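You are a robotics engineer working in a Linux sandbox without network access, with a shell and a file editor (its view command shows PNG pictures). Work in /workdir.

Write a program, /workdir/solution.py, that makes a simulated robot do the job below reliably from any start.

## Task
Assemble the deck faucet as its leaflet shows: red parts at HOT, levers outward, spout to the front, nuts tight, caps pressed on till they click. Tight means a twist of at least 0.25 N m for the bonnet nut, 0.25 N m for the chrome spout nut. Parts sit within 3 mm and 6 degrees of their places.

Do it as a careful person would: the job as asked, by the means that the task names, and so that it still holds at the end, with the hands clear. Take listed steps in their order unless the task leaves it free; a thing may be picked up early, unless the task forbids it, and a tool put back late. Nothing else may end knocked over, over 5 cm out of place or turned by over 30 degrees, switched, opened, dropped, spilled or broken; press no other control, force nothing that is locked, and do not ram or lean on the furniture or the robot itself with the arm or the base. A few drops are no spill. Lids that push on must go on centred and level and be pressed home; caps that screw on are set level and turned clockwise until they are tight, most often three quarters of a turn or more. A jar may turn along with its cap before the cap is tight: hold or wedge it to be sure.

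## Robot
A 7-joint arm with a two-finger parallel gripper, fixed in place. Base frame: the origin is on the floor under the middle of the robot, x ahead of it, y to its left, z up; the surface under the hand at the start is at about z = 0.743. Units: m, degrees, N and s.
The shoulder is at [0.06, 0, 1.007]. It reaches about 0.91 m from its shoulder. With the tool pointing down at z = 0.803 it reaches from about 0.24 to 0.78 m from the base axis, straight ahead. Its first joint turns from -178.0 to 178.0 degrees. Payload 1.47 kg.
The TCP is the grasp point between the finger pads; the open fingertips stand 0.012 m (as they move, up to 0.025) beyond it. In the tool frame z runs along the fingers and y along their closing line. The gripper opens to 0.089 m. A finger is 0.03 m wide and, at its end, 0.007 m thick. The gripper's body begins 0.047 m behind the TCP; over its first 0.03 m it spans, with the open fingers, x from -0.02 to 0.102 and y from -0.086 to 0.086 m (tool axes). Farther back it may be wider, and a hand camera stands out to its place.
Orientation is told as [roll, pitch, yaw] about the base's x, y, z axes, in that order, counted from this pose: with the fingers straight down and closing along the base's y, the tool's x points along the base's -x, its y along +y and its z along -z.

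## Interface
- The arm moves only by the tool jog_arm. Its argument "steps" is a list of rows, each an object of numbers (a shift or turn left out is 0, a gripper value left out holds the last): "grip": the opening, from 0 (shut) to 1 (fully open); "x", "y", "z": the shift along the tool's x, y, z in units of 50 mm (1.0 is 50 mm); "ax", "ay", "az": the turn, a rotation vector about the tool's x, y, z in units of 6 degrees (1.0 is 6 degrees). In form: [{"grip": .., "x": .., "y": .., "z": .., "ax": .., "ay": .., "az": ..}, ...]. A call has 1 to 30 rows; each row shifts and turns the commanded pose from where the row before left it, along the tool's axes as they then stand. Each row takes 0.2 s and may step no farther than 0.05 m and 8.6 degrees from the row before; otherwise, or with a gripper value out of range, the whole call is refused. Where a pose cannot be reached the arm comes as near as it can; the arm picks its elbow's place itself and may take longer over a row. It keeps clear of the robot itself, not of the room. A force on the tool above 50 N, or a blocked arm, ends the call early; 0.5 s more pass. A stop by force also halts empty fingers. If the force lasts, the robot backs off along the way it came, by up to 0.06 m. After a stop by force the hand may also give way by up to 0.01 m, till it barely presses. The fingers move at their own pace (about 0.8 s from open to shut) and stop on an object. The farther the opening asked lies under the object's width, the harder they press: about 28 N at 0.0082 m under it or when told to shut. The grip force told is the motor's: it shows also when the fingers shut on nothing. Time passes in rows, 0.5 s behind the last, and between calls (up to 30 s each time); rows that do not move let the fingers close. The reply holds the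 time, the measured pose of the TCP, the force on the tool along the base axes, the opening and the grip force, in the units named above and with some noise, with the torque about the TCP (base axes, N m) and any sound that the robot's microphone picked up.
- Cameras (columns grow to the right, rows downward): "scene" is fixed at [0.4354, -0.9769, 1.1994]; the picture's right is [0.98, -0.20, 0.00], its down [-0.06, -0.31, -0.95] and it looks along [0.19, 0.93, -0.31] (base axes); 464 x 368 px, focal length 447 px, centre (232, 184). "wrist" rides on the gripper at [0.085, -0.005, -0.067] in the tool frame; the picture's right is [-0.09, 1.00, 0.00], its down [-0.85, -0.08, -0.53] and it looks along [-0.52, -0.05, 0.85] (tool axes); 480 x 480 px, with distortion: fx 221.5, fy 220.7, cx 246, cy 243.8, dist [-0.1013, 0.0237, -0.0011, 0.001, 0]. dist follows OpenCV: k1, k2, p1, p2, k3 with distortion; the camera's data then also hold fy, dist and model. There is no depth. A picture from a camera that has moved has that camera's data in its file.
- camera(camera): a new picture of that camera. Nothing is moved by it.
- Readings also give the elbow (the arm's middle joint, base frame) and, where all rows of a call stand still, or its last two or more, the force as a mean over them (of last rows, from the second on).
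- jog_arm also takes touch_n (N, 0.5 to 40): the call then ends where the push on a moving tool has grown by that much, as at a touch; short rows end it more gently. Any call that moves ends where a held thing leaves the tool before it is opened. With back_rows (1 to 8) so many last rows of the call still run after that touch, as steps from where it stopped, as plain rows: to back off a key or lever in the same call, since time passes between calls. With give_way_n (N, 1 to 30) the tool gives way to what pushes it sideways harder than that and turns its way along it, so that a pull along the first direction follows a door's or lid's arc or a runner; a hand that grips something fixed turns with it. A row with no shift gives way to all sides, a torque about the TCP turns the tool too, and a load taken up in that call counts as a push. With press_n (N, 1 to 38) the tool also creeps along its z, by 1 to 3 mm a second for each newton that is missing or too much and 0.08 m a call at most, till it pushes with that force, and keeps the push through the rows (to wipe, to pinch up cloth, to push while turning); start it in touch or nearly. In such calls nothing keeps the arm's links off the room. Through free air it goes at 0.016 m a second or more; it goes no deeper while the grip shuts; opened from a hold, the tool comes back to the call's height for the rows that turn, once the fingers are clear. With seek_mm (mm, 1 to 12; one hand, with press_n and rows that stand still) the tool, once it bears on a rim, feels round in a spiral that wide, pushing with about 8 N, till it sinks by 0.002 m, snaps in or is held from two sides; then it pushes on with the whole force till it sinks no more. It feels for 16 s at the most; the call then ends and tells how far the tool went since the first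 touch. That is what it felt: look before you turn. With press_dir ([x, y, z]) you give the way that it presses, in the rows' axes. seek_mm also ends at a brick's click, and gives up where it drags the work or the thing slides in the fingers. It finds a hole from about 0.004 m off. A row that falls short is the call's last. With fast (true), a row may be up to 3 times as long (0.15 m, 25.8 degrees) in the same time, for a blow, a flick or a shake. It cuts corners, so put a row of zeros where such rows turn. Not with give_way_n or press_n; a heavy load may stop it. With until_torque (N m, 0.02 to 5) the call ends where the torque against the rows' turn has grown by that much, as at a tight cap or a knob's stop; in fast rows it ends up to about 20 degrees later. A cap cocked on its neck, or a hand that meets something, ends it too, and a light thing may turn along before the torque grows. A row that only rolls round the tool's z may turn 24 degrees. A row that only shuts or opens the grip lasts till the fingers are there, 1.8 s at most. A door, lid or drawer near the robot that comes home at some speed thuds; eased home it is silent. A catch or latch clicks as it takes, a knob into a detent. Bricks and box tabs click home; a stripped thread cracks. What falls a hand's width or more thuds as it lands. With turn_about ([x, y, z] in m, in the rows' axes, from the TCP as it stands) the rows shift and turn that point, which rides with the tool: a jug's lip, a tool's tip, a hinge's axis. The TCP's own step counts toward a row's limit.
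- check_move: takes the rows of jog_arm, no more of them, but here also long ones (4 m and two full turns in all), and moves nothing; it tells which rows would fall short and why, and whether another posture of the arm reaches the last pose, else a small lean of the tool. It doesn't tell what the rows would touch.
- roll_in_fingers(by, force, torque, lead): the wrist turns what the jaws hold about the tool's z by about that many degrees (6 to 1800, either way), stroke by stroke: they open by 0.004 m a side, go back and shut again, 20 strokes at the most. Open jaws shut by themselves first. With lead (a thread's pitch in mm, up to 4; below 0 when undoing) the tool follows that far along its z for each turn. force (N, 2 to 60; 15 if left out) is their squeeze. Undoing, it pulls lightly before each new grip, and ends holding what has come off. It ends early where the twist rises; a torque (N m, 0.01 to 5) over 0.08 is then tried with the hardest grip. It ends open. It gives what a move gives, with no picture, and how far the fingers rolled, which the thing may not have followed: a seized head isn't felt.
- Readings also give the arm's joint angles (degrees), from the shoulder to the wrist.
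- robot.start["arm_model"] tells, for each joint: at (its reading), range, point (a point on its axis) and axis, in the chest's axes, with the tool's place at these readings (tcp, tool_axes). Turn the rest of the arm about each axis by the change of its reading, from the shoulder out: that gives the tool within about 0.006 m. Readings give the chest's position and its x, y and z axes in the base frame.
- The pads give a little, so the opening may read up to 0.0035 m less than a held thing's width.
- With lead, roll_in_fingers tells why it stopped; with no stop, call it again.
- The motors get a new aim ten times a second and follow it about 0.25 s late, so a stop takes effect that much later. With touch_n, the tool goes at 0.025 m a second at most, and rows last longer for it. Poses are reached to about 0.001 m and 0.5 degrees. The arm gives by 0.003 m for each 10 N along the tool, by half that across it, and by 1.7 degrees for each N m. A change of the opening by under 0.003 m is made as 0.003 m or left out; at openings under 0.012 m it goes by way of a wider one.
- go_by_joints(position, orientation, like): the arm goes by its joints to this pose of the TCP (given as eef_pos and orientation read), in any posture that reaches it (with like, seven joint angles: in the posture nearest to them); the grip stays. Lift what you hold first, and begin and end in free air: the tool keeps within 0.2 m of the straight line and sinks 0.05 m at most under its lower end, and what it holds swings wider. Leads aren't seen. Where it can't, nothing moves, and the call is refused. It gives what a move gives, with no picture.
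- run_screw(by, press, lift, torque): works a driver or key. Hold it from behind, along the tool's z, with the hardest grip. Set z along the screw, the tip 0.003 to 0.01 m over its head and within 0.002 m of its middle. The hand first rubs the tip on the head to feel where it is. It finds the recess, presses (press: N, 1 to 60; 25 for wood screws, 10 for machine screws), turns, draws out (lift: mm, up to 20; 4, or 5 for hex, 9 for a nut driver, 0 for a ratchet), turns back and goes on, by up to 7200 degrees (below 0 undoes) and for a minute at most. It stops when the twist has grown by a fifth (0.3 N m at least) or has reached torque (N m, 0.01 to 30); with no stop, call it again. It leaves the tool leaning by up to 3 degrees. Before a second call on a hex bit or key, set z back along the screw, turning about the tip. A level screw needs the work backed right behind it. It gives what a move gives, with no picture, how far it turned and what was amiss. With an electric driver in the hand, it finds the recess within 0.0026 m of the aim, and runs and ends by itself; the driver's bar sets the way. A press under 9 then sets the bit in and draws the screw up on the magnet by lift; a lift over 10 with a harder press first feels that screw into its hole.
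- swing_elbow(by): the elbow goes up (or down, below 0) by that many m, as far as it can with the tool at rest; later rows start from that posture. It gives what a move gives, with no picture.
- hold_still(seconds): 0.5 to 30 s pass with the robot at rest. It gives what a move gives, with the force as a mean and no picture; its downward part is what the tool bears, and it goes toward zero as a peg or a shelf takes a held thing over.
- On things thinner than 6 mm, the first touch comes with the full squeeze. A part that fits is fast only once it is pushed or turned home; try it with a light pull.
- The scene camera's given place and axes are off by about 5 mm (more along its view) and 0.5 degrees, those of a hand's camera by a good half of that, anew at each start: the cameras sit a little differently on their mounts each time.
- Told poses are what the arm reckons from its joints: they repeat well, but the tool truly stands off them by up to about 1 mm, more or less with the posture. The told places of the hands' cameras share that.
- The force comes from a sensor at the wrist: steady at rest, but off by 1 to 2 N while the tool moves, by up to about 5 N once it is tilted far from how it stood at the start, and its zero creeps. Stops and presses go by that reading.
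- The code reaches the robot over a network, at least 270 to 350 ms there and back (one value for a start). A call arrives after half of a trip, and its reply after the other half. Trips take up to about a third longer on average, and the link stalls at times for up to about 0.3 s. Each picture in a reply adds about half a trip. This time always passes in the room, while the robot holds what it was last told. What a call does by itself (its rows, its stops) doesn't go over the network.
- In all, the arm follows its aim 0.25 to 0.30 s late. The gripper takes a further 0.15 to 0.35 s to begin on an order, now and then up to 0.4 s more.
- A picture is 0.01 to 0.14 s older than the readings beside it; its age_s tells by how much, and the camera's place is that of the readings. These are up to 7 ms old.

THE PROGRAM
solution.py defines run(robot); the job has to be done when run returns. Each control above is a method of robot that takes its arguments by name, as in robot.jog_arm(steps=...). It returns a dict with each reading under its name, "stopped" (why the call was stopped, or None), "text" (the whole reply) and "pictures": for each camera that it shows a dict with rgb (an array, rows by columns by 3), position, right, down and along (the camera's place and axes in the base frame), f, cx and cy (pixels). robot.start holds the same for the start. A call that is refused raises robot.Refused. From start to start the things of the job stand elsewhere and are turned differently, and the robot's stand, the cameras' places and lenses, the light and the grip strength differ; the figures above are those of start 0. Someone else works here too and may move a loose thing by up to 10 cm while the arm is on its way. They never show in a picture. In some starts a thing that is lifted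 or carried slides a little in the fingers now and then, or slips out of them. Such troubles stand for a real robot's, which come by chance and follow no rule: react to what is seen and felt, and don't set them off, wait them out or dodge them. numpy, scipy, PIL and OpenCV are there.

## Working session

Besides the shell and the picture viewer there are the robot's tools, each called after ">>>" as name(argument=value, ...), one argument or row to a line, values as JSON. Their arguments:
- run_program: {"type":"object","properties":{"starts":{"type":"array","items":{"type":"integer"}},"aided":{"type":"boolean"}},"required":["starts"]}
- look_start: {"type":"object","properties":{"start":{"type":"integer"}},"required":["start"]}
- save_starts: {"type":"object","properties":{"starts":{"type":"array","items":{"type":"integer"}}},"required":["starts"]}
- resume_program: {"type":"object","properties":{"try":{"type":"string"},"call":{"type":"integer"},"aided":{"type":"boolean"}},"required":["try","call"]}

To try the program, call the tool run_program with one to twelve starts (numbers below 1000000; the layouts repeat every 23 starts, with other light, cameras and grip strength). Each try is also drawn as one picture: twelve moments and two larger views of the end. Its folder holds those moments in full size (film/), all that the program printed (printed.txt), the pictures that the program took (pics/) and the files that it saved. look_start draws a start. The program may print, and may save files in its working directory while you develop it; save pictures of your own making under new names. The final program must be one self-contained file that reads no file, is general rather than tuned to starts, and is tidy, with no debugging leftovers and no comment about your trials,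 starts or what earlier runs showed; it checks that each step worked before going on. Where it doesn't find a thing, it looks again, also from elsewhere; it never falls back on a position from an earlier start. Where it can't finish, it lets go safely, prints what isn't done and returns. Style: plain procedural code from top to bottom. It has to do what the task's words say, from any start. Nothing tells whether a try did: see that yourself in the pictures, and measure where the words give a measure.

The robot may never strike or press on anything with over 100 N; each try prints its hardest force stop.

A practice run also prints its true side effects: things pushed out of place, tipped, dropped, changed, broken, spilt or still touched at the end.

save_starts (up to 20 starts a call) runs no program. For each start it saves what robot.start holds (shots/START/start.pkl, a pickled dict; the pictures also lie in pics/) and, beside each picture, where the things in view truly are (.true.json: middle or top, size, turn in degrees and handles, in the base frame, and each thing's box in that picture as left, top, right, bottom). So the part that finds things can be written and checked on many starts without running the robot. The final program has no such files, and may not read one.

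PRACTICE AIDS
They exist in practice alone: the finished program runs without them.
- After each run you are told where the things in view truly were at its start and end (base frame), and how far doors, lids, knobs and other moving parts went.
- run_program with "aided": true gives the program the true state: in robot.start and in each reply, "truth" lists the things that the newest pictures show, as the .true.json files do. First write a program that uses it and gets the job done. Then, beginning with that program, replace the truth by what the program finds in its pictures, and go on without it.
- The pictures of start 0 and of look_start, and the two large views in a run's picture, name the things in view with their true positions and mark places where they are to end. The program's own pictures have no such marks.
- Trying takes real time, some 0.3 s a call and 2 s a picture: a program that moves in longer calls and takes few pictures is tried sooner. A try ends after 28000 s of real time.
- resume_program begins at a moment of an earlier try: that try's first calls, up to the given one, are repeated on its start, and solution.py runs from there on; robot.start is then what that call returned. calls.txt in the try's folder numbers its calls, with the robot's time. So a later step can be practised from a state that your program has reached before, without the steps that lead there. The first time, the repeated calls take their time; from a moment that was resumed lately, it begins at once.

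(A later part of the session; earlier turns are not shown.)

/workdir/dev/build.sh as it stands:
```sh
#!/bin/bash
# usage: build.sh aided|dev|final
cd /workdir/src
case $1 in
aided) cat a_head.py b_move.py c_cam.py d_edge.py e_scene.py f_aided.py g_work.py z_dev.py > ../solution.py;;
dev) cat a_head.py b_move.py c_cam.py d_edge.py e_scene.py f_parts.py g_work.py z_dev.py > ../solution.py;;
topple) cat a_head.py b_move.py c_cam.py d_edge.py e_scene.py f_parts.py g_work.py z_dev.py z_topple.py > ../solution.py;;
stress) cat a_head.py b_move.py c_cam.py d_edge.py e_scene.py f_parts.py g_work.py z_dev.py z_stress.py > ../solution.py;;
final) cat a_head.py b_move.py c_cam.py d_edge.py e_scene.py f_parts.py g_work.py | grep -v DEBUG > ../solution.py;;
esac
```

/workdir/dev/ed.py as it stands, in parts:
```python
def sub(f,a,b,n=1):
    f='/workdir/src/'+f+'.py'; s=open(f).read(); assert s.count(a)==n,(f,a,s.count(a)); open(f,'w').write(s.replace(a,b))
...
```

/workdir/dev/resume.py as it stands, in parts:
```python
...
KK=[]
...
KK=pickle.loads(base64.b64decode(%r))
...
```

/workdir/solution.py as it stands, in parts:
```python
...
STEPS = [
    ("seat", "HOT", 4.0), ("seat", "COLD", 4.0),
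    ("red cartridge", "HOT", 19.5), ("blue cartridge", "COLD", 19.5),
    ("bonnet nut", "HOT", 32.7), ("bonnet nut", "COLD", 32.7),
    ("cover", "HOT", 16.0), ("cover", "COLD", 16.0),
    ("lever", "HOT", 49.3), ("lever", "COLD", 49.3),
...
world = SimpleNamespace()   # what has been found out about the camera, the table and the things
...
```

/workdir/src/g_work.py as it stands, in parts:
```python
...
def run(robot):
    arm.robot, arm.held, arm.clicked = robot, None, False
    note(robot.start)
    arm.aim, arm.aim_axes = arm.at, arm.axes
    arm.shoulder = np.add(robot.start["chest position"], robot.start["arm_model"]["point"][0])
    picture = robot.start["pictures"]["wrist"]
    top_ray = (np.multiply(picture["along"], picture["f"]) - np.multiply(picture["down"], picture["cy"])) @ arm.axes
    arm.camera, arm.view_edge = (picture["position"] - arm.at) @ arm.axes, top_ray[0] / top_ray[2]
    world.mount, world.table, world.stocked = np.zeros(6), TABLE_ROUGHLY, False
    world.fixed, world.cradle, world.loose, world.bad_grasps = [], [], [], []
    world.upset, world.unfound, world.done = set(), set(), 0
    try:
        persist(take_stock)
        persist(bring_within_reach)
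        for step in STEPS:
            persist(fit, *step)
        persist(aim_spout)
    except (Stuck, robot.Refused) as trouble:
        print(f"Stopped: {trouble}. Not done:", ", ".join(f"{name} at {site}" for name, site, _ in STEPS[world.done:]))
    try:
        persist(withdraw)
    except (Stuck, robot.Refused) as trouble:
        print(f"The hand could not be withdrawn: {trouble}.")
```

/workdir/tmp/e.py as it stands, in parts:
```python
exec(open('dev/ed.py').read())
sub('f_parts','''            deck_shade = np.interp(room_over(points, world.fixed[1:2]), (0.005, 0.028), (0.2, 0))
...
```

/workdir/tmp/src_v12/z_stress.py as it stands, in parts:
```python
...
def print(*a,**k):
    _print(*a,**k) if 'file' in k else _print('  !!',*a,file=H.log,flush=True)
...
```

```bash
cd /workdir && cat src/a_head.py src/b_move.py
```

```text
"""Assemble the deck faucet with the hand camera and the sense of touch.

Places are in m and angles in degrees. The shapes of things are in mm at size 1;
the size of the set is measured on the faucet.
"""
from types import SimpleNamespace

import cv2
import numpy as np
from scipy.spatial.transform import Rotation

MM = 0.001
UP = np.array([0.0, 0.0, 1.0])
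FULL_OPENING = 0.0887
STILL = {"x": 0.0}
READING_ZERO = np.diag([-1.0, 1.0, -1.0])
TABLE_ROUGHLY = 0.743

# The faucet's frame: x to its back, y to HOT, z up from the deck that it is mounted on.
DECK_HEIGHT = 0.06
DECK = (-45, 45, -150, 150, 0, -16, 0)
PLATE = (0, 0, -101, 101, 28, 0, 17)
DECK_FEET = [(-42, 42, y - 22, y + 22, 0, -60, -16) for y in (-127, 0, 127)]
CRADLE_PLACE, CRADLE_HEIGHT = (-0.12, 0.0, -DECK_HEIGHT), 12.0   # the spout waits on a cradle
CRADLE = [(-21, 21, -90, 93, 0, 0, 14), (0, 0, 70, 70, 10, 0, 37), (-16, 16, -86, -54, 0, 0, 17)]   # board, peg, rest
PEG = (0, 68, CRADLE_HEIGHT)
SPOUT_SAG = -2   # its tilt when it is off the peg
SITES = {"HOT": 101.0, "COLD": -101.0, "the post": 0.0}
LABEL_TOP, SOCKET_TOP, STEM_TOP, POST_TOP = 14.3, 32.4, 73.6, 96.0

# Each kind of part: material, the width that is gripped, the fingertips' height over its foot,
# and the corners of its section as radius and height.
SHAPES = {
    "seat": ("black", 20.0, 8.5, [(4.7, 0), (10, 0), (10, 16), (4.7, 16)]),
    "cartridge": ("brass", 9.0, 33.0, [(0, 0), (10, 0), (10, 15.5), (13, 15.5), (13, 20), (8.7, 20), (8.7, 31),
                                       (3, 31), (3, 53.4), (0, 53.4)]),
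    "bonnet nut": ("brass", 39.7, 3.0, [(15.3, 0), (19.6, 0), (19.6, 14.9), (9.4, 14.9), (9.4, 11.5), (15.3, 11.5)]),
    "cover": ("chrome", 48.6, 10.0, [(20.8, 0), (24.7, 0), (22.9, 29.8), (9.7, 31.6), (9.7, 28.5), (20, 27)]),
    "lever": ("chrome", 26.6, 3.0, [(0, 0), (13.3, 0), (13.3, 16), (0, 16)]),
    "button": (None, 21.9, 2.5, [(3.6, 0), (11, 0), (10.7, 11), (0, 12.6), (0, 8), (3.6, 8)]),
    "ring": ("white", 35.8, 1.8, [(11, 0), (17.9, 0), (17.9, 7.9), (11, 7.9)]),
    "spout": ("chrome", 16.0, 10.0, [(11.2, 0), (17.9, 0), (17.9, 33), (11.2, 33)]),
    "spout nut": ("chrome", 35.8, 2.5, [(9.1, 0), (17.2, 0), (17.2, 12), (9.1, 12)]),
    "cap": ("black", 26.7, 2.0, [(10, 0), (13.4, 0), (13.2, 11.5), (0, 15.9), (0, 11), (10, 10)]),
}
# What is not round: x from and to, half width at these, z from and to, rise along x, and whether it is solid.
BARS = {
    "cartridge": [(-4.5, 4.5, 4.5, 4.5, 31, 46.8, 0, True)],
    "lever": [(12, 65, 5, 7, 0, 10, 0, True), (-4.8, 4.8, 4.8, 4.8, 0, 16, 0, False)],
    "spout": [(16, 145, 7.5, 7.5, 15, 23, 19, True)],
}
COLLAR = (20, 31)   # the coloured stretch of a cartridge
LUGS = 6.0   # how far a cartridge stays out while its lugs miss their slots
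# How a part can lie when it has toppled: tilt and roll.
TOPPLED = {"seat": [(0, 90)], "cartridge": [(0, 106)], "lever": [(-6, 90), (-6, -90), (-5, 180)]}
TOPPLED.update({kind: [(0, 90), (0, 180)] for kind in ("bonnet nut", "cover", "button", "cap")})
# A toppled part is gripped along its x, at its middle unless told here: the point and the width.
TOPPLED_GRIPS = {"cartridge": ((0, 0, 16), 26.0), "lever": ((26, 0, 6), 78.9)}
# Logarithms of brightness, redness and yellowness, against the leaflet's paper.
TONES = {"black": (-0.85, -0.03, -0.08), "brass": (-0.38, 0.13, 0.53), "chrome": (-0.33, -0.02, -0.04),
         "white": (0.19, -0.02, -0.02), "red button": (-0.64, 0.79, 0.44), "blue button": (-0.47, -0.4, -0.67),
         "red cartridge": (-0.72, 0.7, 0.42), "blue cartridge": (-0.68, -0.38, -0.7)}
TONE_WEIGHTS = (0.4, 1.2, 1.0)
SPOUT_GRIP = 40.0   # from the hub along the tube, near the centre of mass
SPOUT_HANDLE = (70.0, 0, 18.0)   # where the fingertips take it to swing it
# How far the hand leans and stands aside. A part that needs an odd grasp is first moved to a better place.
PLAIN_GRASP = [(0, 0)]
ODD_GRASPS = [(lean, aside * MM) for lean in (0, 5) for aside in (-4, 4, -8, 8, -11, 11)]
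ODD_GRASPS += [(lean, 0) for lean in (*range(10, 66, 5), -10, -20)]
SWING = (64, -37)   # the leans between which the hand can swing close over the table

# The leaflet's steps: part, site, and the height of the part's foot when it has been set on.
STEPS = [
    ("seat", "HOT", 4.0), ("seat", "COLD", 4.0),
    ("red cartridge", "HOT", 19.5), ("blue cartridge", "COLD", 19.5),
    ("bonnet nut", "HOT", 32.7), ("bonnet nut", "COLD", 32.7),
    ("cover", "HOT", 16.0), ("cover", "COLD", 16.0),
    ("lever", "HOT", 49.3), ("lever", "COLD", 49.3),
    ("red button", "HOT", 66.8), ("blue button", "COLD", 66.8),
    ("ring", "the post", 24.0), ("spout", "the post", 32.0), ("ring", "the post", 65.3),
    ("spout nut", "the post", 84.0), ("cap", "the post", 87.0),
]
THREADS = {"bonnet nut": (1.4, 5.0), "spout nut": (1.55, 11.0)}   # pitch and travel
TIGHT = 0.38   # N m
SPOUT_DRAG = 1.3   # how far the spout turns along with its nut as that gets tight
HOME = 4.2 * MM   # a part that catches on its way stays more than this too high

arm = SimpleNamespace()     # the robot, its last reply, its poses and what it holds
world = SimpleNamespace()   # what has been found out about the camera, the table and the things


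class Failed(Exception):
    """Something did not work, and may be tried again."""


class Stuck(Exception):
    """The job cannot be finished."""


# ---------------------------------------------------------------- geometry
# A pose of the tool is x, y, z, yaw and lean. A placing of a thing is x, y, z, yaw, tilt, roll and size.

def heading(angle):
    angle = np.radians(angle)
    return np.stack([np.cos(angle), np.sin(angle), 0 * angle], -1)


def bearing(vector):
    return np.degrees(np.arctan2(vector[1], vector[0]))


def wrap(angle, period=360):
    return (angle + period / 2) % period - period / 2


def apart(one, other):
    return np.linalg.norm(one[..., :2] - other[..., :2], axis=-1)


def azimuth(point):
    return bearing(point[:2] - arm.shoulder[:2])


def polar(angle, distance, z):
    return np.r_[(arm.shoulder + distance * heading(angle))[:2], z]


def frame(yaw, tilt=0.0, roll=0.0):
    """Rows: the axes of a thing whose x points to yaw and rises by tilt, and that is rolled about it."""
    (c, s, _), (cr, sr, _) = heading(tilt), heading(roll)
    side, top = heading(yaw + 90), c * UP - s * heading(yaw)
    return np.array([c * heading(yaw) + s * UP, cr * side + sr * top, cr * top - sr * side])


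def tool_axes(pose):
    """Columns: the tool's axes. The camera is on the side of yaw, and the fingers lean out to that side."""
    return frame(pose[3], pose[4]).T * [1, -1, -1]


def make_pose(place, yaw, lean=0.0):
    """Yaw is counted from straight outward, the middle of the last joint's range."""
    return np.r_[place[:3], azimuth(place) + wrap(yaw - azimuth(place)), lean]


def raised(pose, height):
    return np.r_[pose[:2], pose[2] + height, pose[3:]]


def placed(points, placing):
    return placing[:3] + np.asarray(points) @ frame(*placing[3:6]) * placing[6] * MM


def unplaced(points, placing):
    return (points - placing[:3]) @ frame(*placing[3:6]).T / (placing[6] * MM)


def sized(millimetres):
    return millimetres * MM * world.faucet[6]


def fingertip(opening):
    """How far the fingertips stand beyond the TCP."""
    return np.sqrt(0.055 ** 2 - (opening / 2 - 0.009) ** 2) - 0.0299


def grid(centre, half, step):
    """A level square of points; its rows run along x."""
    ticks = np.arange(-round(half / step), round(half / step) + 1) * step
    return centre[:3] + np.stack(np.meshgrid(ticks, ticks, [0.0], indexing="ij"), -1)[:, :, 0]


# ---------------------------------------------------------------- reach and clearance
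# A solid is a placing and a block: x from, x to, y from, y to, rounding around that, z from, z to.

def new_part(name, placing=None):
    kind = name.removeprefix("red ").removeprefix("blue ")
    material, width, grip_height, section = SHAPES[kind]
    radius, height = np.max(section, axis=0)
    grip = SPOUT_GRIP * (kind == "spout"), 0, grip_height
    toppled = placing is not None and placing[5] != 0
    if toppled:
        grip, width = TOPPLED_GRIPS.get(kind, ((0, 0, height / 2), width))
    return SimpleNamespace(name=name, kind=kind, material=material, section=section, bars=BARS.get(kind, []),
                           radius=radius, height=height, grip=grip, width=width, toppled=toppled,
                           crosswise=False, placing=placing, origin=placing)


def blocks_of(part):
    discs = [(0, 0, 0, 0, radius, 0, z) for radius, z in part.section
             if sum(other[0] >= radius and other[1] >= z for other in part.section) == 1]
    more = {"cartridge": [(0, 0, 0, 0, 6, 0, 47)], "lever": [(0, 59, 0, 0, 7, 0, 10)],
            "spout": [(0, 45, 0, 0, 8, 12, 34), (60, 140, 0, 0, 8, 4, 47), (137, 137, 0, 0, 12, 4, 22)]}
    return discs + more.get(part.kind, [])


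def solids_of(parts):
    return [(part.placing, block) for part in parts for block in blocks_of(part)]


def solids_but(part=None):
    return world.fixed + world.cradle + solids_of(other for other in world.loose if other is not part)


def distances(points, solids):
    """From each point to the nearest of the solids."""
    least = np.full(points.shape[:-1], np.inf)
    for placing, (x0, x1, y0, y1, rounding, z0, z1) in solids:
        x, y, z = np.moveaxis(unplaced(points, placing), -1, 0)
        beside = np.hypot(x - x.clip(x0, x1), y - y.clip(y0, y1)) - rounding
        least = np.minimum(least, np.hypot(beside.clip(0), z - z.clip(z0, z1)) * placing[6] * MM)
    return least


def room_over(points, solids):
    """From the upright through each point of the table to the nearest of the solids."""
    heights = world.table + np.array([5, 25, 60, 100, 140]) * MM
    return distances(points[..., None, :3] * [1, 1, 0] + heights[:, None] * UP, solids).min(-1)


def wrist_of(pose):
    along = tool_axes(pose)[:, 2]
    behind = pose[:3] - 0.247 * along
    across = behind - arm.shoulder - (behind - arm.shoulder) @ along * along
    return behind - 0.076 * across / np.linalg.norm(across)


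def spare_reach(pose):
    return 0.6488 - np.linalg.norm(wrist_of(pose) - arm.shoulder)


def hand_balls(opening):
    """Balls that fill the hand: x, y, z in the tool's axes, and radius."""
    finger = [(x, 3.5, z, 4) for x in (-11.5, -4, 4, 11.5) for z in (-3.5, -14, -26)]
    finger += [(0, 7, -16, 8), (0, 7, -27, 8), (-7, 10, -40, 8), (7, 10, -40, 8)]
    finger += [(0, 7, -52, 15), (0, 21, -52, 10), (0, 31, -61, 10), (0, 40, -70, 10)]
    body = [(0, y, -66, 23) for y in (-31, -10, 10, 31)] + [(0, y, -95, 30) for y in (-24, 0, 24)]
    body += [(0, y, z, 38) for y in (-16, 16) for z in (-128, -160)] + [(0, 0, z, 46) for z in (-200, -235, -270)]
    body += [(-44, -7, -95, 18), (-44, 7, -95, 18), (92, -5, -78, 21), (70, -5, -95, 9), (52, -5, -108, 9)]
    finger = np.array(finger) * MM + [0, opening / 2, fingertip(opening), 0]
    return np.concatenate([finger, finger * [1, -1, 1, 1], np.array(body) * MM])


def link_balls(pose):
    """Balls that fill the cranked forearm, with the elbow up."""
    wrist = wrist_of(pose)
    length = np.linalg.norm(wrist - arm.shoulder)
    ahead = (wrist - arm.shoulder) / length
    side = heading(azimuth(wrist) + 90)
    along = min((length ** 2 + 0.2977 ** 2 - 0.3512 ** 2) / (2 * length), 0.2977)
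    elbow = arm.shoulder + along * ahead + np.sqrt(0.2977 ** 2 - along ** 2) * np.cross(ahead, side)
    crank = (elbow + wrist) / 2 + 0.1 * np.cross(wrist - elbow, side)
    centres = np.vstack([np.linspace(elbow, crank, 5), np.linspace(crank, wrist, 5),
                         wrist + 0.045 * side, wrist - 0.045 * side])
    return np.c_[centres, np.full(len(centres), 0.049)]


def load_balls(pose):
    points = [(x, 0, z0 + rounding / 2, sized(rounding)) for x0, x1, _, _, rounding, z0, _ in blocks_of(arm.held)
              for x in range(x0, x1 + 1, 20)]
    return np.c_[placed(np.array(points)[:, :3], held_placing(pose)), np.array(points)[:, 3]]


def clearances(poses, opening, solids, loaded=False):
    hand, balls = hand_balls(opening), []
    for pose in poses:
        groups = [np.c_[pose[:3] + hand[:, :3] @ tool_axes(pose).T, hand[:, 3]], link_balls(pose)]
        balls.append(np.vstack(groups + ([load_balls(pose)] if loaded else [])))
    balls = np.array(balls)
    return (distances(balls[..., :3], solids) - balls[..., 3]).min(1)


def held_placing(pose):
    return np.r_[pose[:3] + arm.hold[:3] @ frame(*pose[3:]), pose[3] + arm.hold[3], arm.hold[4:]]


def holding_pose(foot, yaw, lean=0.0):
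    """The pose with this yaw that brings the held part's foot to a place."""
    return make_pose(foot[:3] - arm.hold[:3] @ frame(yaw, lean), yaw, lean)


def within_reach(pose, spare=0.012):
    while spare_reach(pose) < spare and apart(pose, arm.shoulder) > 0.3:
        pose = np.r_[pose[:3] - 0.003 * heading(azimuth(pose)), pose[3:]]
    return pose


def leg(start, end):
    """Poses one row apart on a way that swings round the robot."""
    first, last = (np.r_[azimuth(pose), apart(pose, arm.shoulder), pose[2:]] for pose in (start, end))
    stride = 0.025 if arm.held else 0.042
    count = int(max(np.linalg.norm(end[:3] - start[:3]) / stride, np.linalg.norm(end[3:] - start[3:]) / 8)) + 1
    return [within_reach(np.r_[polar(*row[:3]), row[3:]], 0.004) for row in np.linspace(first, last, count + 1)[1:]]


# ---------------------------------------------------------------- moving

def note(reply):
    arm.reply = reply
    arm.at = np.array(reply["eef_pos"])
    arm.axes = Rotation.from_euler("xyz", reply["orientation"], degrees=True).as_matrix() @ READING_ZERO
    arm.opening = reply["opening"]
    arm.clicked |= "snap" in reply["text"]
    return reply


def trust_reading(share=1.0):
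    """Rows count from the commanded pose, which is not told: draw its estimate to the measured one."""
    arm.aim = arm.aim + share * (arm.at - arm.aim)
    turn = Rotation.from_matrix(arm.aim_axes.T @ arm.axes).as_rotvec()
    arm.aim_axes = arm.aim_axes @ Rotation.from_rotvec(share * turn).as_matrix()


def rows_to(pose, step=0.048, turn_step=8.4):
    shift = pose[:3] - arm.aim
    turn = Rotation.from_matrix(arm.aim_axes.T @ tool_axes(pose)).as_rotvec()
    count = int(max(np.linalg.norm(shift) / step, np.degrees(np.linalg.norm(turn)) / turn_step)) + 1
    rows = []
    for _ in range(count):
        values = np.r_[shift @ arm.aim_axes / 0.05, np.degrees(turn) / 6] / count
        rows.append(dict(zip(("x", "y", "z", "ax", "ay", "az"), values.tolist())))
        arm.aim_axes = arm.aim_axes @ Rotation.from_rotvec(turn / count).as_matrix()
    arm.aim, arm.pose = pose[:3].copy(), pose.copy()
    return rows


def grip_row(opening):
    return {"grip": float(np.clip(opening / FULL_OPENING, 0, 1))}


def jog(rows, **options):
    """Run the rows and tell why they were stopped, if they were."""
    for first in range(0, len(rows), 30):
        stopped = note(arm.robot.jog_arm(steps=rows[first:first + 30], **options))["stopped"]
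        if stopped:
            break
    if stopped or np.linalg.norm(arm.at - arm.aim) > 1.5 * MM:
        trust_reading()
        yaw = bearing(arm.axes[:, 1]) + 90
        arm.pose = make_pose(arm.at, yaw, np.degrees(np.arctan2(arm.axes[2, 0], -arm.axes[2, 2])))
    else:
        trust_reading(0.25)
    if arm.held and ("left the tool" in str(stopped) or arm.opening < 0.5 * sized(arm.held.width)):
        part, arm.held = arm.held, None
        part.placing = held_placing(arm.pose)
        world.upset.add(part.name)
        raise Failed(f"the {part.name} slipped out of the fingers")
    return stopped


def move(pose):
    """A short straight move through free air."""
    if jog(rows_to(pose) + [STILL]):
        raise Failed(f"a move was stopped: {arm.reply['stopped']}")


def feel_towards(pose, step=2 * MM):
    return jog(rows_to(pose, step) + [STILL], touch_n=3.5)


def set_grip(opening):
    jog([grip_row(opening), STILL])


def travel(goal, opening=None, slack=0.02):
    """Up, across and down. What is held is carried no higher than it has to be."""
    level = max((min if arm.held else max)(arm.pose[2], goal[2]), world.table + 0.1 * (not arm.held))
    if arm.held:
        level = max(level, world.table + 0.02 + arm.pose[2] - extremes(arm.held, held_placing(arm.pose))[:, 2].min())
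    start, end = (raised(pose, level - pose[2]) for pose in (arm.pose, goal))
    across = [start] + leg(start, end)
    lifts = np.zeros(len(across))
    for _ in range(25):
        poses = [within_reach(raised(pose, lift), 0.004) for pose, lift in zip(across, lifts)]
        blocked = clearances(poses, max(arm.opening, opening or 0), solids_but(), arm.held) < 0.018
        if not blocked.any():
            break
        lifts += 0.012 * blocked
        lifts = np.minimum(np.maximum.accumulate(lifts), np.maximum.accumulate(lifts[::-1])[::-1])
    poses = [within_reach(raised(pose, lifts[max(k - 1, 0):k + 2].max()), 0.004) for k, pose in enumerate(across)]
    up, across, down = ([row for pose in stretch for row in rows_to(pose)] + [STILL]
                        for stretch in (leg(arm.pose, poses[0]), poses[1:], leg(poses[-1], goal)))
    if opening is not None:
        across[0].update(grip_row(opening))
    if jog(up + across + down):
        raise Failed(f"a move was stopped: {arm.reply['stopped']}")
    if np.linalg.norm(arm.at - goal[:3]) > slack:
        raise Failed("the arm did not get where it was sent")


def straighten(pose):
    """Go to a pose by the joints, ending with the elbow up and the wrist untwisted."""
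    angles = Rotation.from_matrix(tool_axes(pose) @ READING_ZERO).as_euler("xyz", degrees=True)
    posture = [float(azimuth(pose)), -10, 0, 90, 0, 80, 0]
    note(arm.robot.go_by_joints(position=pose[:3].tolist(), orientation=angles.tolist(), like=posture))
    trust_reading()
    move(pose)


def lookout(angle, distance=0.58, lean=12, turn=0):
    return make_pose(polar(angle, distance, world.table + 0.36), angle + turn, lean)


def untwist(limit):
    """The elbow and the wrist wander in the course of many moves: bring them back, high over the table."""
    joints = arm.reply["joint angles"]
    if max(abs(joints[2]), abs(joints[4])) > limit or joints[5] < 0:
        travel(lookout(azimuth(arm.pose), 0.5, arm.pose[4]), slack=0.1)
        straighten(lookout(azimuth(arm.pose), 0.5, 0))
```

```bash
cd /workdir && cat src/z_dev.py dev/resume.py dev/reader.py dev/end.py dev/spyaw.py; cat src/d_edge.py; grep -n "def fit_part" -A28 src/f_parts.py
```

```text
import pickle,sys,time,traceback
np.set_printoptions(precision=4,suppress=True,linewidth=200)
KN={'rubber valve seat':'seat','red valve cartridge':'red cartridge','blue valve cartridge':'blue cartridge','bonnet nut':'bonnet nut','chrome valve cover':'cover','faucet lever':'lever','red index button':'red button','blue index button':'blue button','white bearing ring':'ring','swing spout':'spout','chrome spout nut':'spout nut','black dome cap':'cap'}
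def tplacing(t):
    k=KN[t['name']]; c=np.r_[t['centre'][:2],t['centre'][2]-t['size'][2]/2]; y=t['yaw']
    if abs(c[2]-world.table)<0.0025: c[2]=world.table
    if k=='lever': c=c-sized(26.2)*heading(y)
    if k=='spout': y=y-90; c=c-sized(65.3)*heading(y)
    return np.r_[c,y,0,0,world.faucet[6]]
class H:
    shots=[]; calls=[]; alltruth=[]; truth=[]; n=0; part=None
    def __init__(s,r):
        s.r=r; s.start=r.start; s.Refused=r.Refused; H.log=open('log.txt','w')
        if 'wrist' not in s.start['pictures']: s.start=dict(s.start,pictures=r.camera(camera='wrist')['pictures']); H.n=1
    def __getattr__(s,name):
        def call(quiet=False,**kw):
            st=[]; f=sys._getframe(1); part=None
            while f and f.f_code.co_name not in ('run','_run'):
                st.append(f.f_code.co_name); part=part or f.f_locals.get('part') if f.f_code.co_name[0]!='<' else part; f=f.f_back
            st='/'.join(n for n in st[::-1] if n not in ('jog','look','persist') and n[0]!='<')
            r=getattr(s.r,name)(**kw); H.n+=1; H.truth=r.get('truth') or []
            pn=part and part.placing is not None and (part.name,part.placing.copy())
            if name=='camera':
                H.alltruth+=H.truth
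                if not quiet:
                    H.shots.append(dict(n=H.n,tag=st,pic=r['pictures'][kw['camera']],p=arm.at,R=arm.axes,opening=arm.opening,pose=arm.pose.copy(),truth=H.truth,part=pn,hold=arm.hold.copy() if arm.held else None))
                    print(H.n,st,'picture',len(H.shots)-1,file=H.log,flush=True)
                return r
            ex=[l for l in r['text'].split('\n') if l.split(':')[0] not in ('clock','eef_pos','orientation','contact_force','torque','opening','grip_force','joint angles','elbow','chest position','chest axes',"joints allow a turn about the tool's z of",'mean force','stops so far')]
            ex=' | '.join(e.split('; the commanded')[0].replace('the force on the tool changed by as much as was asked','touch') for e in ex)
            T=[t for t in H.truth if part and KN.get(t['name'])==part.name]; t=T and min(T,key=lambda t:np.linalg.norm(np.subtract(t['centre'],r['eef_pos'])))
            H.calls.append(dict(n=H.n,tag=st,name=name,kw={k:v for k,v in kw.items() if k!='steps'},r={k:v for k,v in r.items() if k not in('pictures','text')},ex=ex,part=pn,goal=getattr(arm,'pose',None)))
            print(H.n,r['clock'],st,pn and pn[0],r['eef_pos'],r['orientation'],'F',r['contact_force'],'Tz',r['torque'][2],'o',r['opening'],ex,('TRUE %s %s tilt %s'%(t['centre'],t['yaw'],t['tilt'])) if t else '',file=H.log,flush=True)
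            return r
        return call
def DEBUG(guess,found):
    print('  guess',guess.name,'%.2f'%getattr(guess,'likeness',0),guess.placing[:2].round(3),'->',' | '.join('%s r%d m%.2f l%.2f q%.2f e%d %s'%(p.name,p.placing[5],p.merit,p.likeness,p.sharpness,p.evidence,((p.placing-guess.placing)[:2]*1000).round()) for p in sorted(found,key=lambda p:-p.merit)[:2]),file=H.log,flush=True)
def DEBUG2(*a): print('  dbg',*a,file=H.log,flush=True)
_fp=fit_part
def fit_part(part,views,fr,w):
    r=_fp(part,views,fr,w)
    if (fr[2] or len(views)>1) and hasattr(H,'log'): print('  confirm',part.name,len(views),'q%.2f'%r[1],((r[0]-part.placing)[:3]*1000).round(1),file=H.log,flush=True)
    return r
_print=print
def print(*a,**k):
    if 'file' not in k and hasattr(H,'log'): _print('  !!',*a,file=H.log,flush=True); a=(H.n,str(a[0]).replace('Trying again: ','')[:70])+tuple(str(x)[:30] for x in a[1:])
    _print(*a,**k)
_run=run
def run(robot):
    try:
        _run(H(robot))
        if H.alltruth and hasattr(world,'faucet'):
            H.end=robot.camera(camera='scene').get('truth',[])+robot.camera(camera='wrist').get('truth',[]); world.end=H.end
    finally: pickle.dump(dict(shots=H.shots,calls=H.calls,world={k:v for k,v in vars(world).items() if k!='bare'},arm=dict(shoulder=arm.shoulder,camera=arm.camera)),open('shots.pkl','wb'))
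"""resume.py run:start:call:done:stop[:part] ...: dev build that goes on from earlier tries' knowledge"""
import sys,os,base64; sys.path.insert(0,'/workdir/dev')
from data import *
KK=[]
for a in sys.argv[1:]:
    a=a.split(':'); run,start,call,done,stop=map(int,a[:5])
    S=shots(run,start); W=S['world']
    K={k:W[k] for k in ('faucet','mount','table','wood','paper','upset','clutter_corner')}; K['fixed']=W['fixed'][:7]; K['clutter']=np.packbits(W['clutter']>0.5,axis=1); K['n']=W['clutter'].shape[1]
    K.update(done=done,stop=stop,only=a[5].replace('_',' ') if len(a)>5 else None,at=[c for c in S['calls'] if c['n']<=call][-1]['r']['eef_pos']); KK.append(K); del S
os.system('/workdir/dev/build.sh dev')
open('/workdir/solution.py','a').write('''
import base64
KK=pickle.loads(base64.b64decode(%r))
def take_stock():
    K=min(KK,key=lambda K:np.linalg.norm(arm.at-K['at']))
    K['clutter']=np.float32(np.unpackbits(K['clutter'],axis=1)[:,:K['n']])
    vars(world).update(K); world.fixed=[(K['fixed'][0][0],DECK)]+K['fixed'][1:]+[(K['fixed'][0][0],f) for f in DECK_FEET]; world.stocked=True
    cr=np.r_[world.faucet[:3]+CRADLE_PLACE@frame(world.faucet[3]),world.faucet[3:]]; world.cradle=[(cr,b) for b in CRADLE]
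    world.fixed+=solids_of(new_part(s[0],seat_of(*s)) for s in STEPS[:world.done])
    arm.pose=make_pose(arm.at,bearing(arm.axes[:,1])+90,np.degrees(np.arctan2(arm.axes[2,0],-arm.axes[2,2]))); back_off()
    if world.done<14 and world.only!='spout': inspect(cradled_spout())
def bring_within_reach():
    if world.only:
        world.upset={world.only}
        persist(fetch,world.only,world.faucet); print('HELD'); set_aside()
        raise Stuck('end of test')
_fit=fit
def fit(*step):
    if STEPS.index(step)>=world.stop: raise Stuck('end of test')
    if STEPS.index(step)>=world.done: _fit(*step)
'''%(base64.b64encode(pickle.dumps(KK))))
def run(robot):
    r = robot.start
    print(r["eef_pos"], r["orientation"], r["contact_force"], r["opening"], r["stopped"])
    print([l for l in r["text"].split("\n") if "stop" in l])
    robot.camera(camera="scene")
    r = robot.camera(camera="wrist")
    for t in r.get("truth") or []:
        if "seat" in t["name"] or "ring" in t["name"]:
            print(t["name"], t["centre"], t["tilt"])
"""end.py run...: last seen true state of each part against its place (dz mm / off mm / tilt / yaw)"""
import sys; sys.path.insert(0,'/workdir/dev')
from data import *
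Z={'seat':[12],'red cartridge':[46.5],'blue cartridge':[46.5],'bonnet nut':[35.4],'cover':[31.3],'lever':[57],'red button':[71.5],'blue button':[71.5],'ring':[27.3,68.5],'spout':[54.3],'spout nut':[78.5],'cap':[93.3]}
for run in map(int,sys.argv[1:]):
  for s in starts(run):
    D=shots(run,s); F=D['world'].get('faucet')
    if F is None: continue
    R=np.array([uu(F[3]),uu(F[3]+90),[0,0,1]]); E={}
    for T in [c[1] for c in sorted([(c['n'],c['r'].get('truth') or []) for c in D['calls']]+[(c['n'],c['truth']) for c in D['shots']],key=lambda c:c[0])]+[D['world'].get('end',[])]:
        for t in T:
            if t['name'] not in KN: continue
            k=KN[t['name']]; p=R@(t['centre']-F[:3])*1000/F[6]; y=t['yaw']-F[3]; dy=0
            if k=='lever': p=p-26.2*uu(y); dy=(y-90*np.sign(p[1])+180)%360-180
            if k=='spout': p=p-65.3*uu(y-90); dy=(y+90+180)%360-180
            site=round(p[1]/101); off=np.hypot(p[0],p[1]-101*site)
            if off<8 and abs(site)<2 and p[2]>0:
                i=int(k=='ring' and p[2]>50); E[(list(Z).index(k),k,site,i)]=(p[2]-Z[k][i],off,t['tilt'],dy)
    print(run,s,len(E),' '.join('%s%+.0f'%(k[1].split()[-1][:3],v[0])+('o%.0f'%v[1])*int(v[1]>2.2)+('t%d'%v[2])*int(3<v[2]<(181 if k[1] in ('lever','cover','cap','bonnet nut','red button','blue button') else 177))+('y%.0f'%v[3])*int(abs(v[3])>1.5) for k,v in sorted(E.items())))
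import sys; sys.path.insert(0,'/workdir/dev')
from data import *
for run in map(int,sys.argv[1:]):
  for s in starts(run):
    D=shots(run,s); F=D['world'].get('faucet')
    if F is None: continue
    out=[];last=None
    ev=sorted([(c['n'],c['tag'],c['part'],c['r'].get('truth') or [],c['r']['orientation'][2]) for c in D['calls']]+[(c['n'],c['tag'],c['part'],c['truth'],None) for c in D['shots']],key=lambda c:c[0])+[(9999,'end',None,D['world'].get('end',[]),None)]
    for n,tag,part,T,oy in ev:
        for t in T:
            if t['name']=='swing spout':
                dy=(t['yaw']-F[3]+90+180)%360-180
                lat=uu(F[3]+90)@(np.array(t['centre'])-F[:3])*1000
                if abs(dy)<10 and (last is None or abs(lat-last)>0.45 or tag=='end'):
                    out.append('%s:%s y%.1f l%.1f'%(part and part[0][:8],tag.split('/')[-1][:8],dy,lat)); last=lat
    if out: print(run,s,' | '.join(out))


# ---------------------------------------------------------------- fitting outlines to pictures
# An outline is an array of edge points, each with its place and its direction.

def circle(radius, z, y=0.0):
    angles = np.arange(0, 360, 5.0 if radius > 9 else 10.0)
    return np.stack([radius * heading(angles) + [0, y, z], heading(angles + 90)], 1)


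def line(start, end):
    span = np.subtract(end, start)
    length = np.linalg.norm(span)
    return np.array([[start + span * t, span / length] for t in np.linspace(0.15, 0.85, 6 + int(length / 4))])


def polygon(corners):
    return np.concatenate([line(corners[k - 1], corners[k]) for k in range(len(corners))])


def rectangle(half_x, half_y, z, y=0.0):
    return polygon([(half_x * i, y + half_y * j, z) for i, j in ((1, 1), (-1, 1), (-1, -1), (1, -1))])


def nearest_edges(view, outline, placing, window):
    """For each point: its pixel, its normal, the way to the best edge near by and that edge's weight."""
    pixels = project(view, placed(outline[:, 0], placing))
    along = project(view, placed(outline[:, 0] + 0.1 * outline[:, 1], placing)) - pixels
    normals = along[:, ::-1] * [1, -1] / (np.linalg.norm(along, axis=1, keepdims=True) + 1e-12)
    ways = np.arange(-12, 12.1, 0.5)
    profile = sample(view.colours, pixels[:, None] + ways[:, None] * normals[:, None])
    slope = np.linalg.norm(profile[:, 4:] - profile[:, :-4], axis=-1)
    left, mid, right, ways = slope[:, :-2], slope[:, 1:-1], slope[:, 2:], ways[3:-3]
    merit = np.sqrt(mid) * (mid >= left) * (mid > right) * np.exp(-0.5 * (ways / window) ** 2)
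    best = np.arange(len(pixels)), merit.argmax(1)
    bend = np.maximum(2 * mid - left - right, 1e-6)
    way = ways[best[1]] + np.clip(0.25 * (right - left) / bend, -0.25, 0.25)[best]
    return pixels, normals, way, np.tanh(mid[best] / 0.1) ** 2


def fit_outline(views, outlines, placing, freedoms, windows=(3, 2, 1.5, 1, 1)):
    """Move the placing along its freedoms till the outlines, one for each view, lie on edges.

    Gives the placing and the share of the points that then lie on an edge.
    """
    change = np.zeros(len(freedoms))
    for window in windows:
        now = placing + change @ freedoms
        slopes, ways, weights = [], [], []
        for view, outline in zip(views, outlines):
            pixels, normals, way, weight = nearest_edges(view, outline, now, window)
            free = sample(view.free, pixels) > 0.99
            moved = [project(view, placed(outline[:, 0], now + 0.01 * freedom)) for freedom in freedoms]
            slopes.append(100 * ((moved - pixels) * normals).sum(-1).T[free])
            ways.append(way[free])
            weights.append(weight[free])
        slopes, ways, weights = map(np.concatenate, (slopes, ways, weights))
        step = np.zeros(len(freedoms))
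        for _ in range(6):
            heft = slopes.T * weights / (1 + ((ways - slopes @ step) / (0.6 * window)) ** 2)
            step = np.linalg.solve(heft @ slopes + np.eye(len(step)), heft @ ways - change)
        change += step
    on_edge = weights * np.exp(-0.5 * ((ways - slopes @ step) / 0.8) ** 2)
    return placing + change @ freedoms, on_edge.sum() / (len(on_edge) + 10)
178:def fit_part(part, views, freedoms, windows):
179-    outlines = [outline_of(part, part.placing, view) for view in views]
180-    placing, sharpness = fit_outline(views, outlines, part.placing, np.diag(freedoms), windows)
181-    return placing, sharpness, (sharpness - 0.25) * sum(map(len, outlines))
182-
183-
184-def spun(part, angle, shift=0):
185-    """The same part, turned about the upright through its middle and shifted along its x."""
186-    other = new_part(part.name, part.placing + [0, 0, 0, angle, 0, 0, 0])
187-    other.placing[:3] += middle_of(part) - middle_of(other) + shift * heading(other.placing[3])
188-    return other
189-
190-
191-def fit_sighting(part, view):
192-    starts = [part]
193-    if part.placing[5] == 90 and not part.bars:   # on its side, its tones hardly tell which way it points
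194-        starts = [spun(part, angle, shift * MM) for angle in range(0, 360, 15) for shift in (-3, 0, 3)]
195-    if part.kind == "spout":
196-        starts = [spun(part, angle, shift * MM) for angle in (-3, 0, 3) for shift in (-10, -5, 0, 5, 10)]
197-    fits = [fit_part(start, [view], (0.003, 0.003, 0, 5, 0, 0, 0), (4, 3, 2, 1.5, 1)) for start in starts]
198-    if part.kind == "cartridge" and not part.toppled:   # find how its square stem is turned
199-        fits = [fit_part(spun(new_part(part.name, fits[0][0]), angle), [view],
200-                         (0.001, 0.001, 0, 10, 0, 0, 0), (2, 1.5, 1, 1)) for angle in range(0, 90, 15)]
201-    part.placing, part.sharpness, part.evidence = max(fits, key=lambda result: result[1])
202-    part.view = view
203-
204-
205-def cradled_spout():
206-    """Where to look for the spout: on its peg or just beside it."""
```

```bash
cd /workdir && python3 - <<'E'
exec(open('dev/ed.py').read())
sub('g_work.py','''        print(f"Stopped: {trouble}. Not done:", ", ".join(f"{name} at {site}" for name, site, _ in STEPS[world.done:]))
''','''        left = [f"{name} at {site}" for name, site, _ in STEPS[world.done:]] + ["spout checked to point to the front"]
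        print(f"Stopped: {trouble}. Not done:", ", ".join(left))
''')
E
cat dev/ed.py; ls runs | tail -3; ls runs/070* | head -30
python3 dev/resume.py 70:318:475:13:99 70:319:485:13:99 70:320:408:13:99 70:324:451:13:99 70:133:537:13:99 36:70:451:13:99
cat >> solution.py <<'E'
_set_on=set_on
def set_on(part,site,seat):
    if part.kind=='spout':
        k=int(np.argmin([np.linalg.norm(K['faucet']-world.faucet) for K in KK]))
        err=[-50,12,-5,35,0,-20][k]; print('ERR',err)
        seat=seat+[0,0,0,err,0,0,0]
    _set_on(part,site,seat)
E
python3 -c "import solution"
```

```text
def sub(f,a,b,n=1):
    f='/workdir/src/'+f+'.py'; s=open(f).read(); assert s.count(a)==n,(f,a,s.count(a)); open(f,'w').write(s.replace(a,b))
def func(f,name,new):
    """replace a whole top-level function"""
    import re
    f='/workdir/src/'+f+'.py'; s=open(f).read(); m=re.search(r'^def '+name+r'\(.*?(?=\n\n\n|\n\Z)',s,re.S|re.M); assert m,name
    s=s[:m.start()]+new.strip('\n')+s[m.end():] if new.strip() else s[:m.start()-3]+s[m.end():]
    open(f,'w').write(s)
084_start606
084_start607
085_start607
runs/070_start133:
calls.txt
film
film.png
log.txt
pics
printed.txt
shots.pkl
solution.py

runs/070_start308:
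calls.txt
film
film.png
log.txt
pics
printed.txt
shots.pkl
solution.py

runs/070_start318:
calls.txt
film
film.png
log.txt
pics
printed.txt
shots.pkl
solution.py
Traceback (most recent call last):
  File "<stdin>", line 2, in <module>
  File "<string>", line 2, in sub
FileNotFoundError: [Errno 2] No such file or directory: '/workdir/src/g_work.py.py'
```

```bash
cd /workdir && python3 - <<'E'
exec(open('dev/ed.py').read())
sub('g_work','''        print(f"Stopped: {trouble}. Not done:", ", ".join(f"{name} at {site}" for name, site, _ in STEPS[world.done:]))
''','''        left = [f"{name} at {site}" for name, site, _ in STEPS[world.done:]] + ["spout aimed to the front"]
        print(f"Stopped: {trouble}. Not done:", ", ".join(left))
''')
E
cat > dev/mkspout.sh <<'X'
python3 dev/resume.py 70:318:475:13:99 70:319:485:13:99 70:320:408:13:99 70:324:451:13:99 70:133:537:13:99 36:70:451:13:99
cat >> solution.py <<E
_set_on=set_on
def set_on(part,site,seat):
    if part.kind=='spout':
        k=int(np.argmin([np.linalg.norm(K['faucet']-world.faucet) for K in KK]))
        err=[$1][k]; print('ERR',err)
        seat=seat+[0,0,0,err,0,0,0]
    _set_on(part,site,seat)
E
python3 -c "import solution"
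X
bash dev/mkspout.sh "-50,12,-5,35,0,-20"; ls runs | grep -E "^(070|036)"
```

```text
036_start64
036_start65
036_start66
036_start67
036_start68
036_start69
036_start70
036_start71
036_start72
036_start73
036_start74
036_start75
070_start133
070_start308
070_start318
070_start319
070_start320
070_start324
070_start331
070_start86
```

>>> resume_program(
  try="070_start318",
  call=475,
  aided=true,
)

```text
start 318: the program ran to its end; ended at 1604 s after 216 calls; force stops 0; side effects: none; picture: runs/086_start318/film.png
truly, at the start (base frame, m): rubber valve seat middle [0.578, 0.119, 0.749], turned -106.0 degrees; red valve cartridge middle [0.724, 0.248, 0.769], turned -89.0 degrees; chrome valve cover middle [0.754, 0.139, 0.758], turned -92.0 degrees; faucet lever middle [0.66, 0.341, 0.749], turned -28.0 degrees; white bearing ring middle [0.477, 0.07, 0.745], turned -135.0 degrees; rubber valve seat middle [0.514, -0.297, 0.749], turned -101.0 degrees; blue valve cartridge middle [0.671, -0.252, 0.769], turned -127.0 degrees; chrome valve cover middle [0.834, -0.308, 0.758], turned -115.0 degrees; faucet lever middle [0.586, -0.426, 0.749], turned 27.0 degrees; white bearing ring middle [0.501, -0.23, 0.745], turned -95.0 degrees; swing spout middle [0.538, -0.063, 0.778], turned -5.0 degrees; bonnet nut middle [0.65, 0.123, 0.749], turned -85.0 degrees; red index button middle [0.434, -0.308, 0.747], turned -119.0 degrees; bonnet nut middle [0.623, -0.364, 0.749], turned -72.0 degrees; blue index button middle [0.462, 0.176, 0.747], turned -97.0 degrees; chrome spout nut middle [0.844, 0.186, 0.747], turned -111.0 degrees
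truly, at the end (base frame, m): chrome valve cover middle [0.666, 0.04, 0.835], turned -106.0 degrees; faucet lever middle [0.666, 0.067, 0.862], turned 89.0 degrees; white bearing ring middle [0.665, -0.067, 0.875], turned -138.0 degrees; chrome valve cover middle [0.664, -0.173, 0.835], turned -93.0 degrees; faucet lever middle [0.663, -0.201, 0.862], turned -91.0 degrees; white bearing ring middle [0.664, -0.067, 0.831], turned -74.0 degrees; swing spout middle [0.613, -0.021, 0.859], turned -132.0 degrees; red index button middle [0.665, 0.04, 0.877], turned -78.0 degrees; blue index button middle [0.664, -0.173, 0.877], turned -122.0 degrees; chrome spout nut middle [0.664, -0.067, 0.885], turned 170.0 degrees; black dome cap middle [0.664, -0.067, 0.901], turned -102.0 degrees; faucet leaflet middle [0.9, -0.048, 0.864], turned -92.0 degrees
33 ERR -50
49 a move was stopped: stopped in row 11: the arm was blocked (hand on so
140 the spout pointed 45 degrees off the front.
149 the spout pointed 46 degrees off the front.
158 the spout pointed 43 degrees off the front.
167 the spout pointed 43 degrees off the front.
176 the spout pointed 43 degrees off the front.
185 the spout pointed 44 degrees off the front.
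194 the spout pointed 43 degrees off the front.
203 the spout pointed 43 degrees off the front.
212 the spout pointed 43 degrees off the front.
212 Stopped: it failed too often. Not done: spout aimed to the front
```

>>> resume_program(
  try="070_start319",
  call=485,
  aided=true,
)

```text
start 319: the program ran to its end; ended at 1747 s after 270 calls; force stops 0; side effects: none; picture: runs/087_start319/film.png
truly, at the start (base frame, m): rubber valve seat middle [0.592, 0.088, 0.758], turned -84.0 degrees; red valve cartridge middle [0.635, -0.32, 0.777], turned -78.0 degrees; chrome valve cover middle [0.723, 0.012, 0.766], turned -75.0 degrees; faucet lever middle [0.605, 0.244, 0.758], turned -21.0 degrees; white bearing ring middle [0.511, 0.04, 0.754], turned -57.0 degrees; rubber valve seat middle [0.537, -0.356, 0.758], turned -75.0 degrees; blue valve cartridge middle [0.652, 0.198, 0.777], turned -113.0 degrees; chrome valve cover middle [0.724, -0.419, 0.766], turned -145.0 degrees; faucet lever middle [0.627, -0.516, 0.758], turned -17.0 degrees; white bearing ring middle [0.449, -0.315, 0.754], turned -97.0 degrees; swing spout middle [0.52, -0.126, 0.786], turned -6.0 degrees; bonnet nut middle [0.646, 0.091, 0.757], turned -87.0 degrees; red index button middle [0.715, 0.134, 0.756], turned -60.0 degrees; bonnet nut middle [0.617, -0.408, 0.757], turned -117.0 degrees; blue index button middle [0.495, 0.101, 0.756], turned -99.0 degrees; chrome spout nut middle [0.535, -0.462, 0.756], turned -76.0 degrees
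truly, at the end (base frame, m): chrome valve cover middle [0.65, -0.036, 0.843], turned -111.0 degrees; faucet lever middle [0.652, -0.009, 0.869], turned 84.0 degrees; white bearing ring middle [0.639, -0.14, 0.839], turned -70.0 degrees; chrome valve cover middle [0.629, -0.244, 0.843], turned -119.0 degrees; faucet lever middle [0.626, -0.27, 0.869], turned -96.0 degrees; white bearing ring middle [0.64, -0.14, 0.882], turned -70.0 degrees; swing spout middle [0.572, -0.141, 0.867], turned -89.0 degrees; red index button middle [0.649, -0.036, 0.884], turned -75.0 degrees; blue index button middle [0.629, -0.243, 0.884], turned -112.0 degrees; chrome spout nut middle [0.639, -0.139, 0.892], turned 134.0 degrees; black dome cap middle [0.639, -0.139, 0.907], turned -59.0 degrees; faucet leaflet middle [0.867, -0.126, 0.887], turned -95.0 degrees
33 the spout slipped out of the fingers.
60 ERR 12
92 the spout nut slipped out of the fingers.
194 the spout pointed 12 degrees off the front.
203 the spout pointed 8 degrees off the front.
212 the spout pointed 8 degrees off the front.
221 the spout pointed 7 degrees off the front.
230 the spout pointed 7 degrees off the front.
239 the spout pointed 7 degrees off the front.
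248 the spout pointed 7 degrees off the front.
257 the spout pointed 7 degrees off the front.
266 the spout pointed 6 degrees off the front.
266 Stopped: it failed too often. Not done: spout aimed to the front
```

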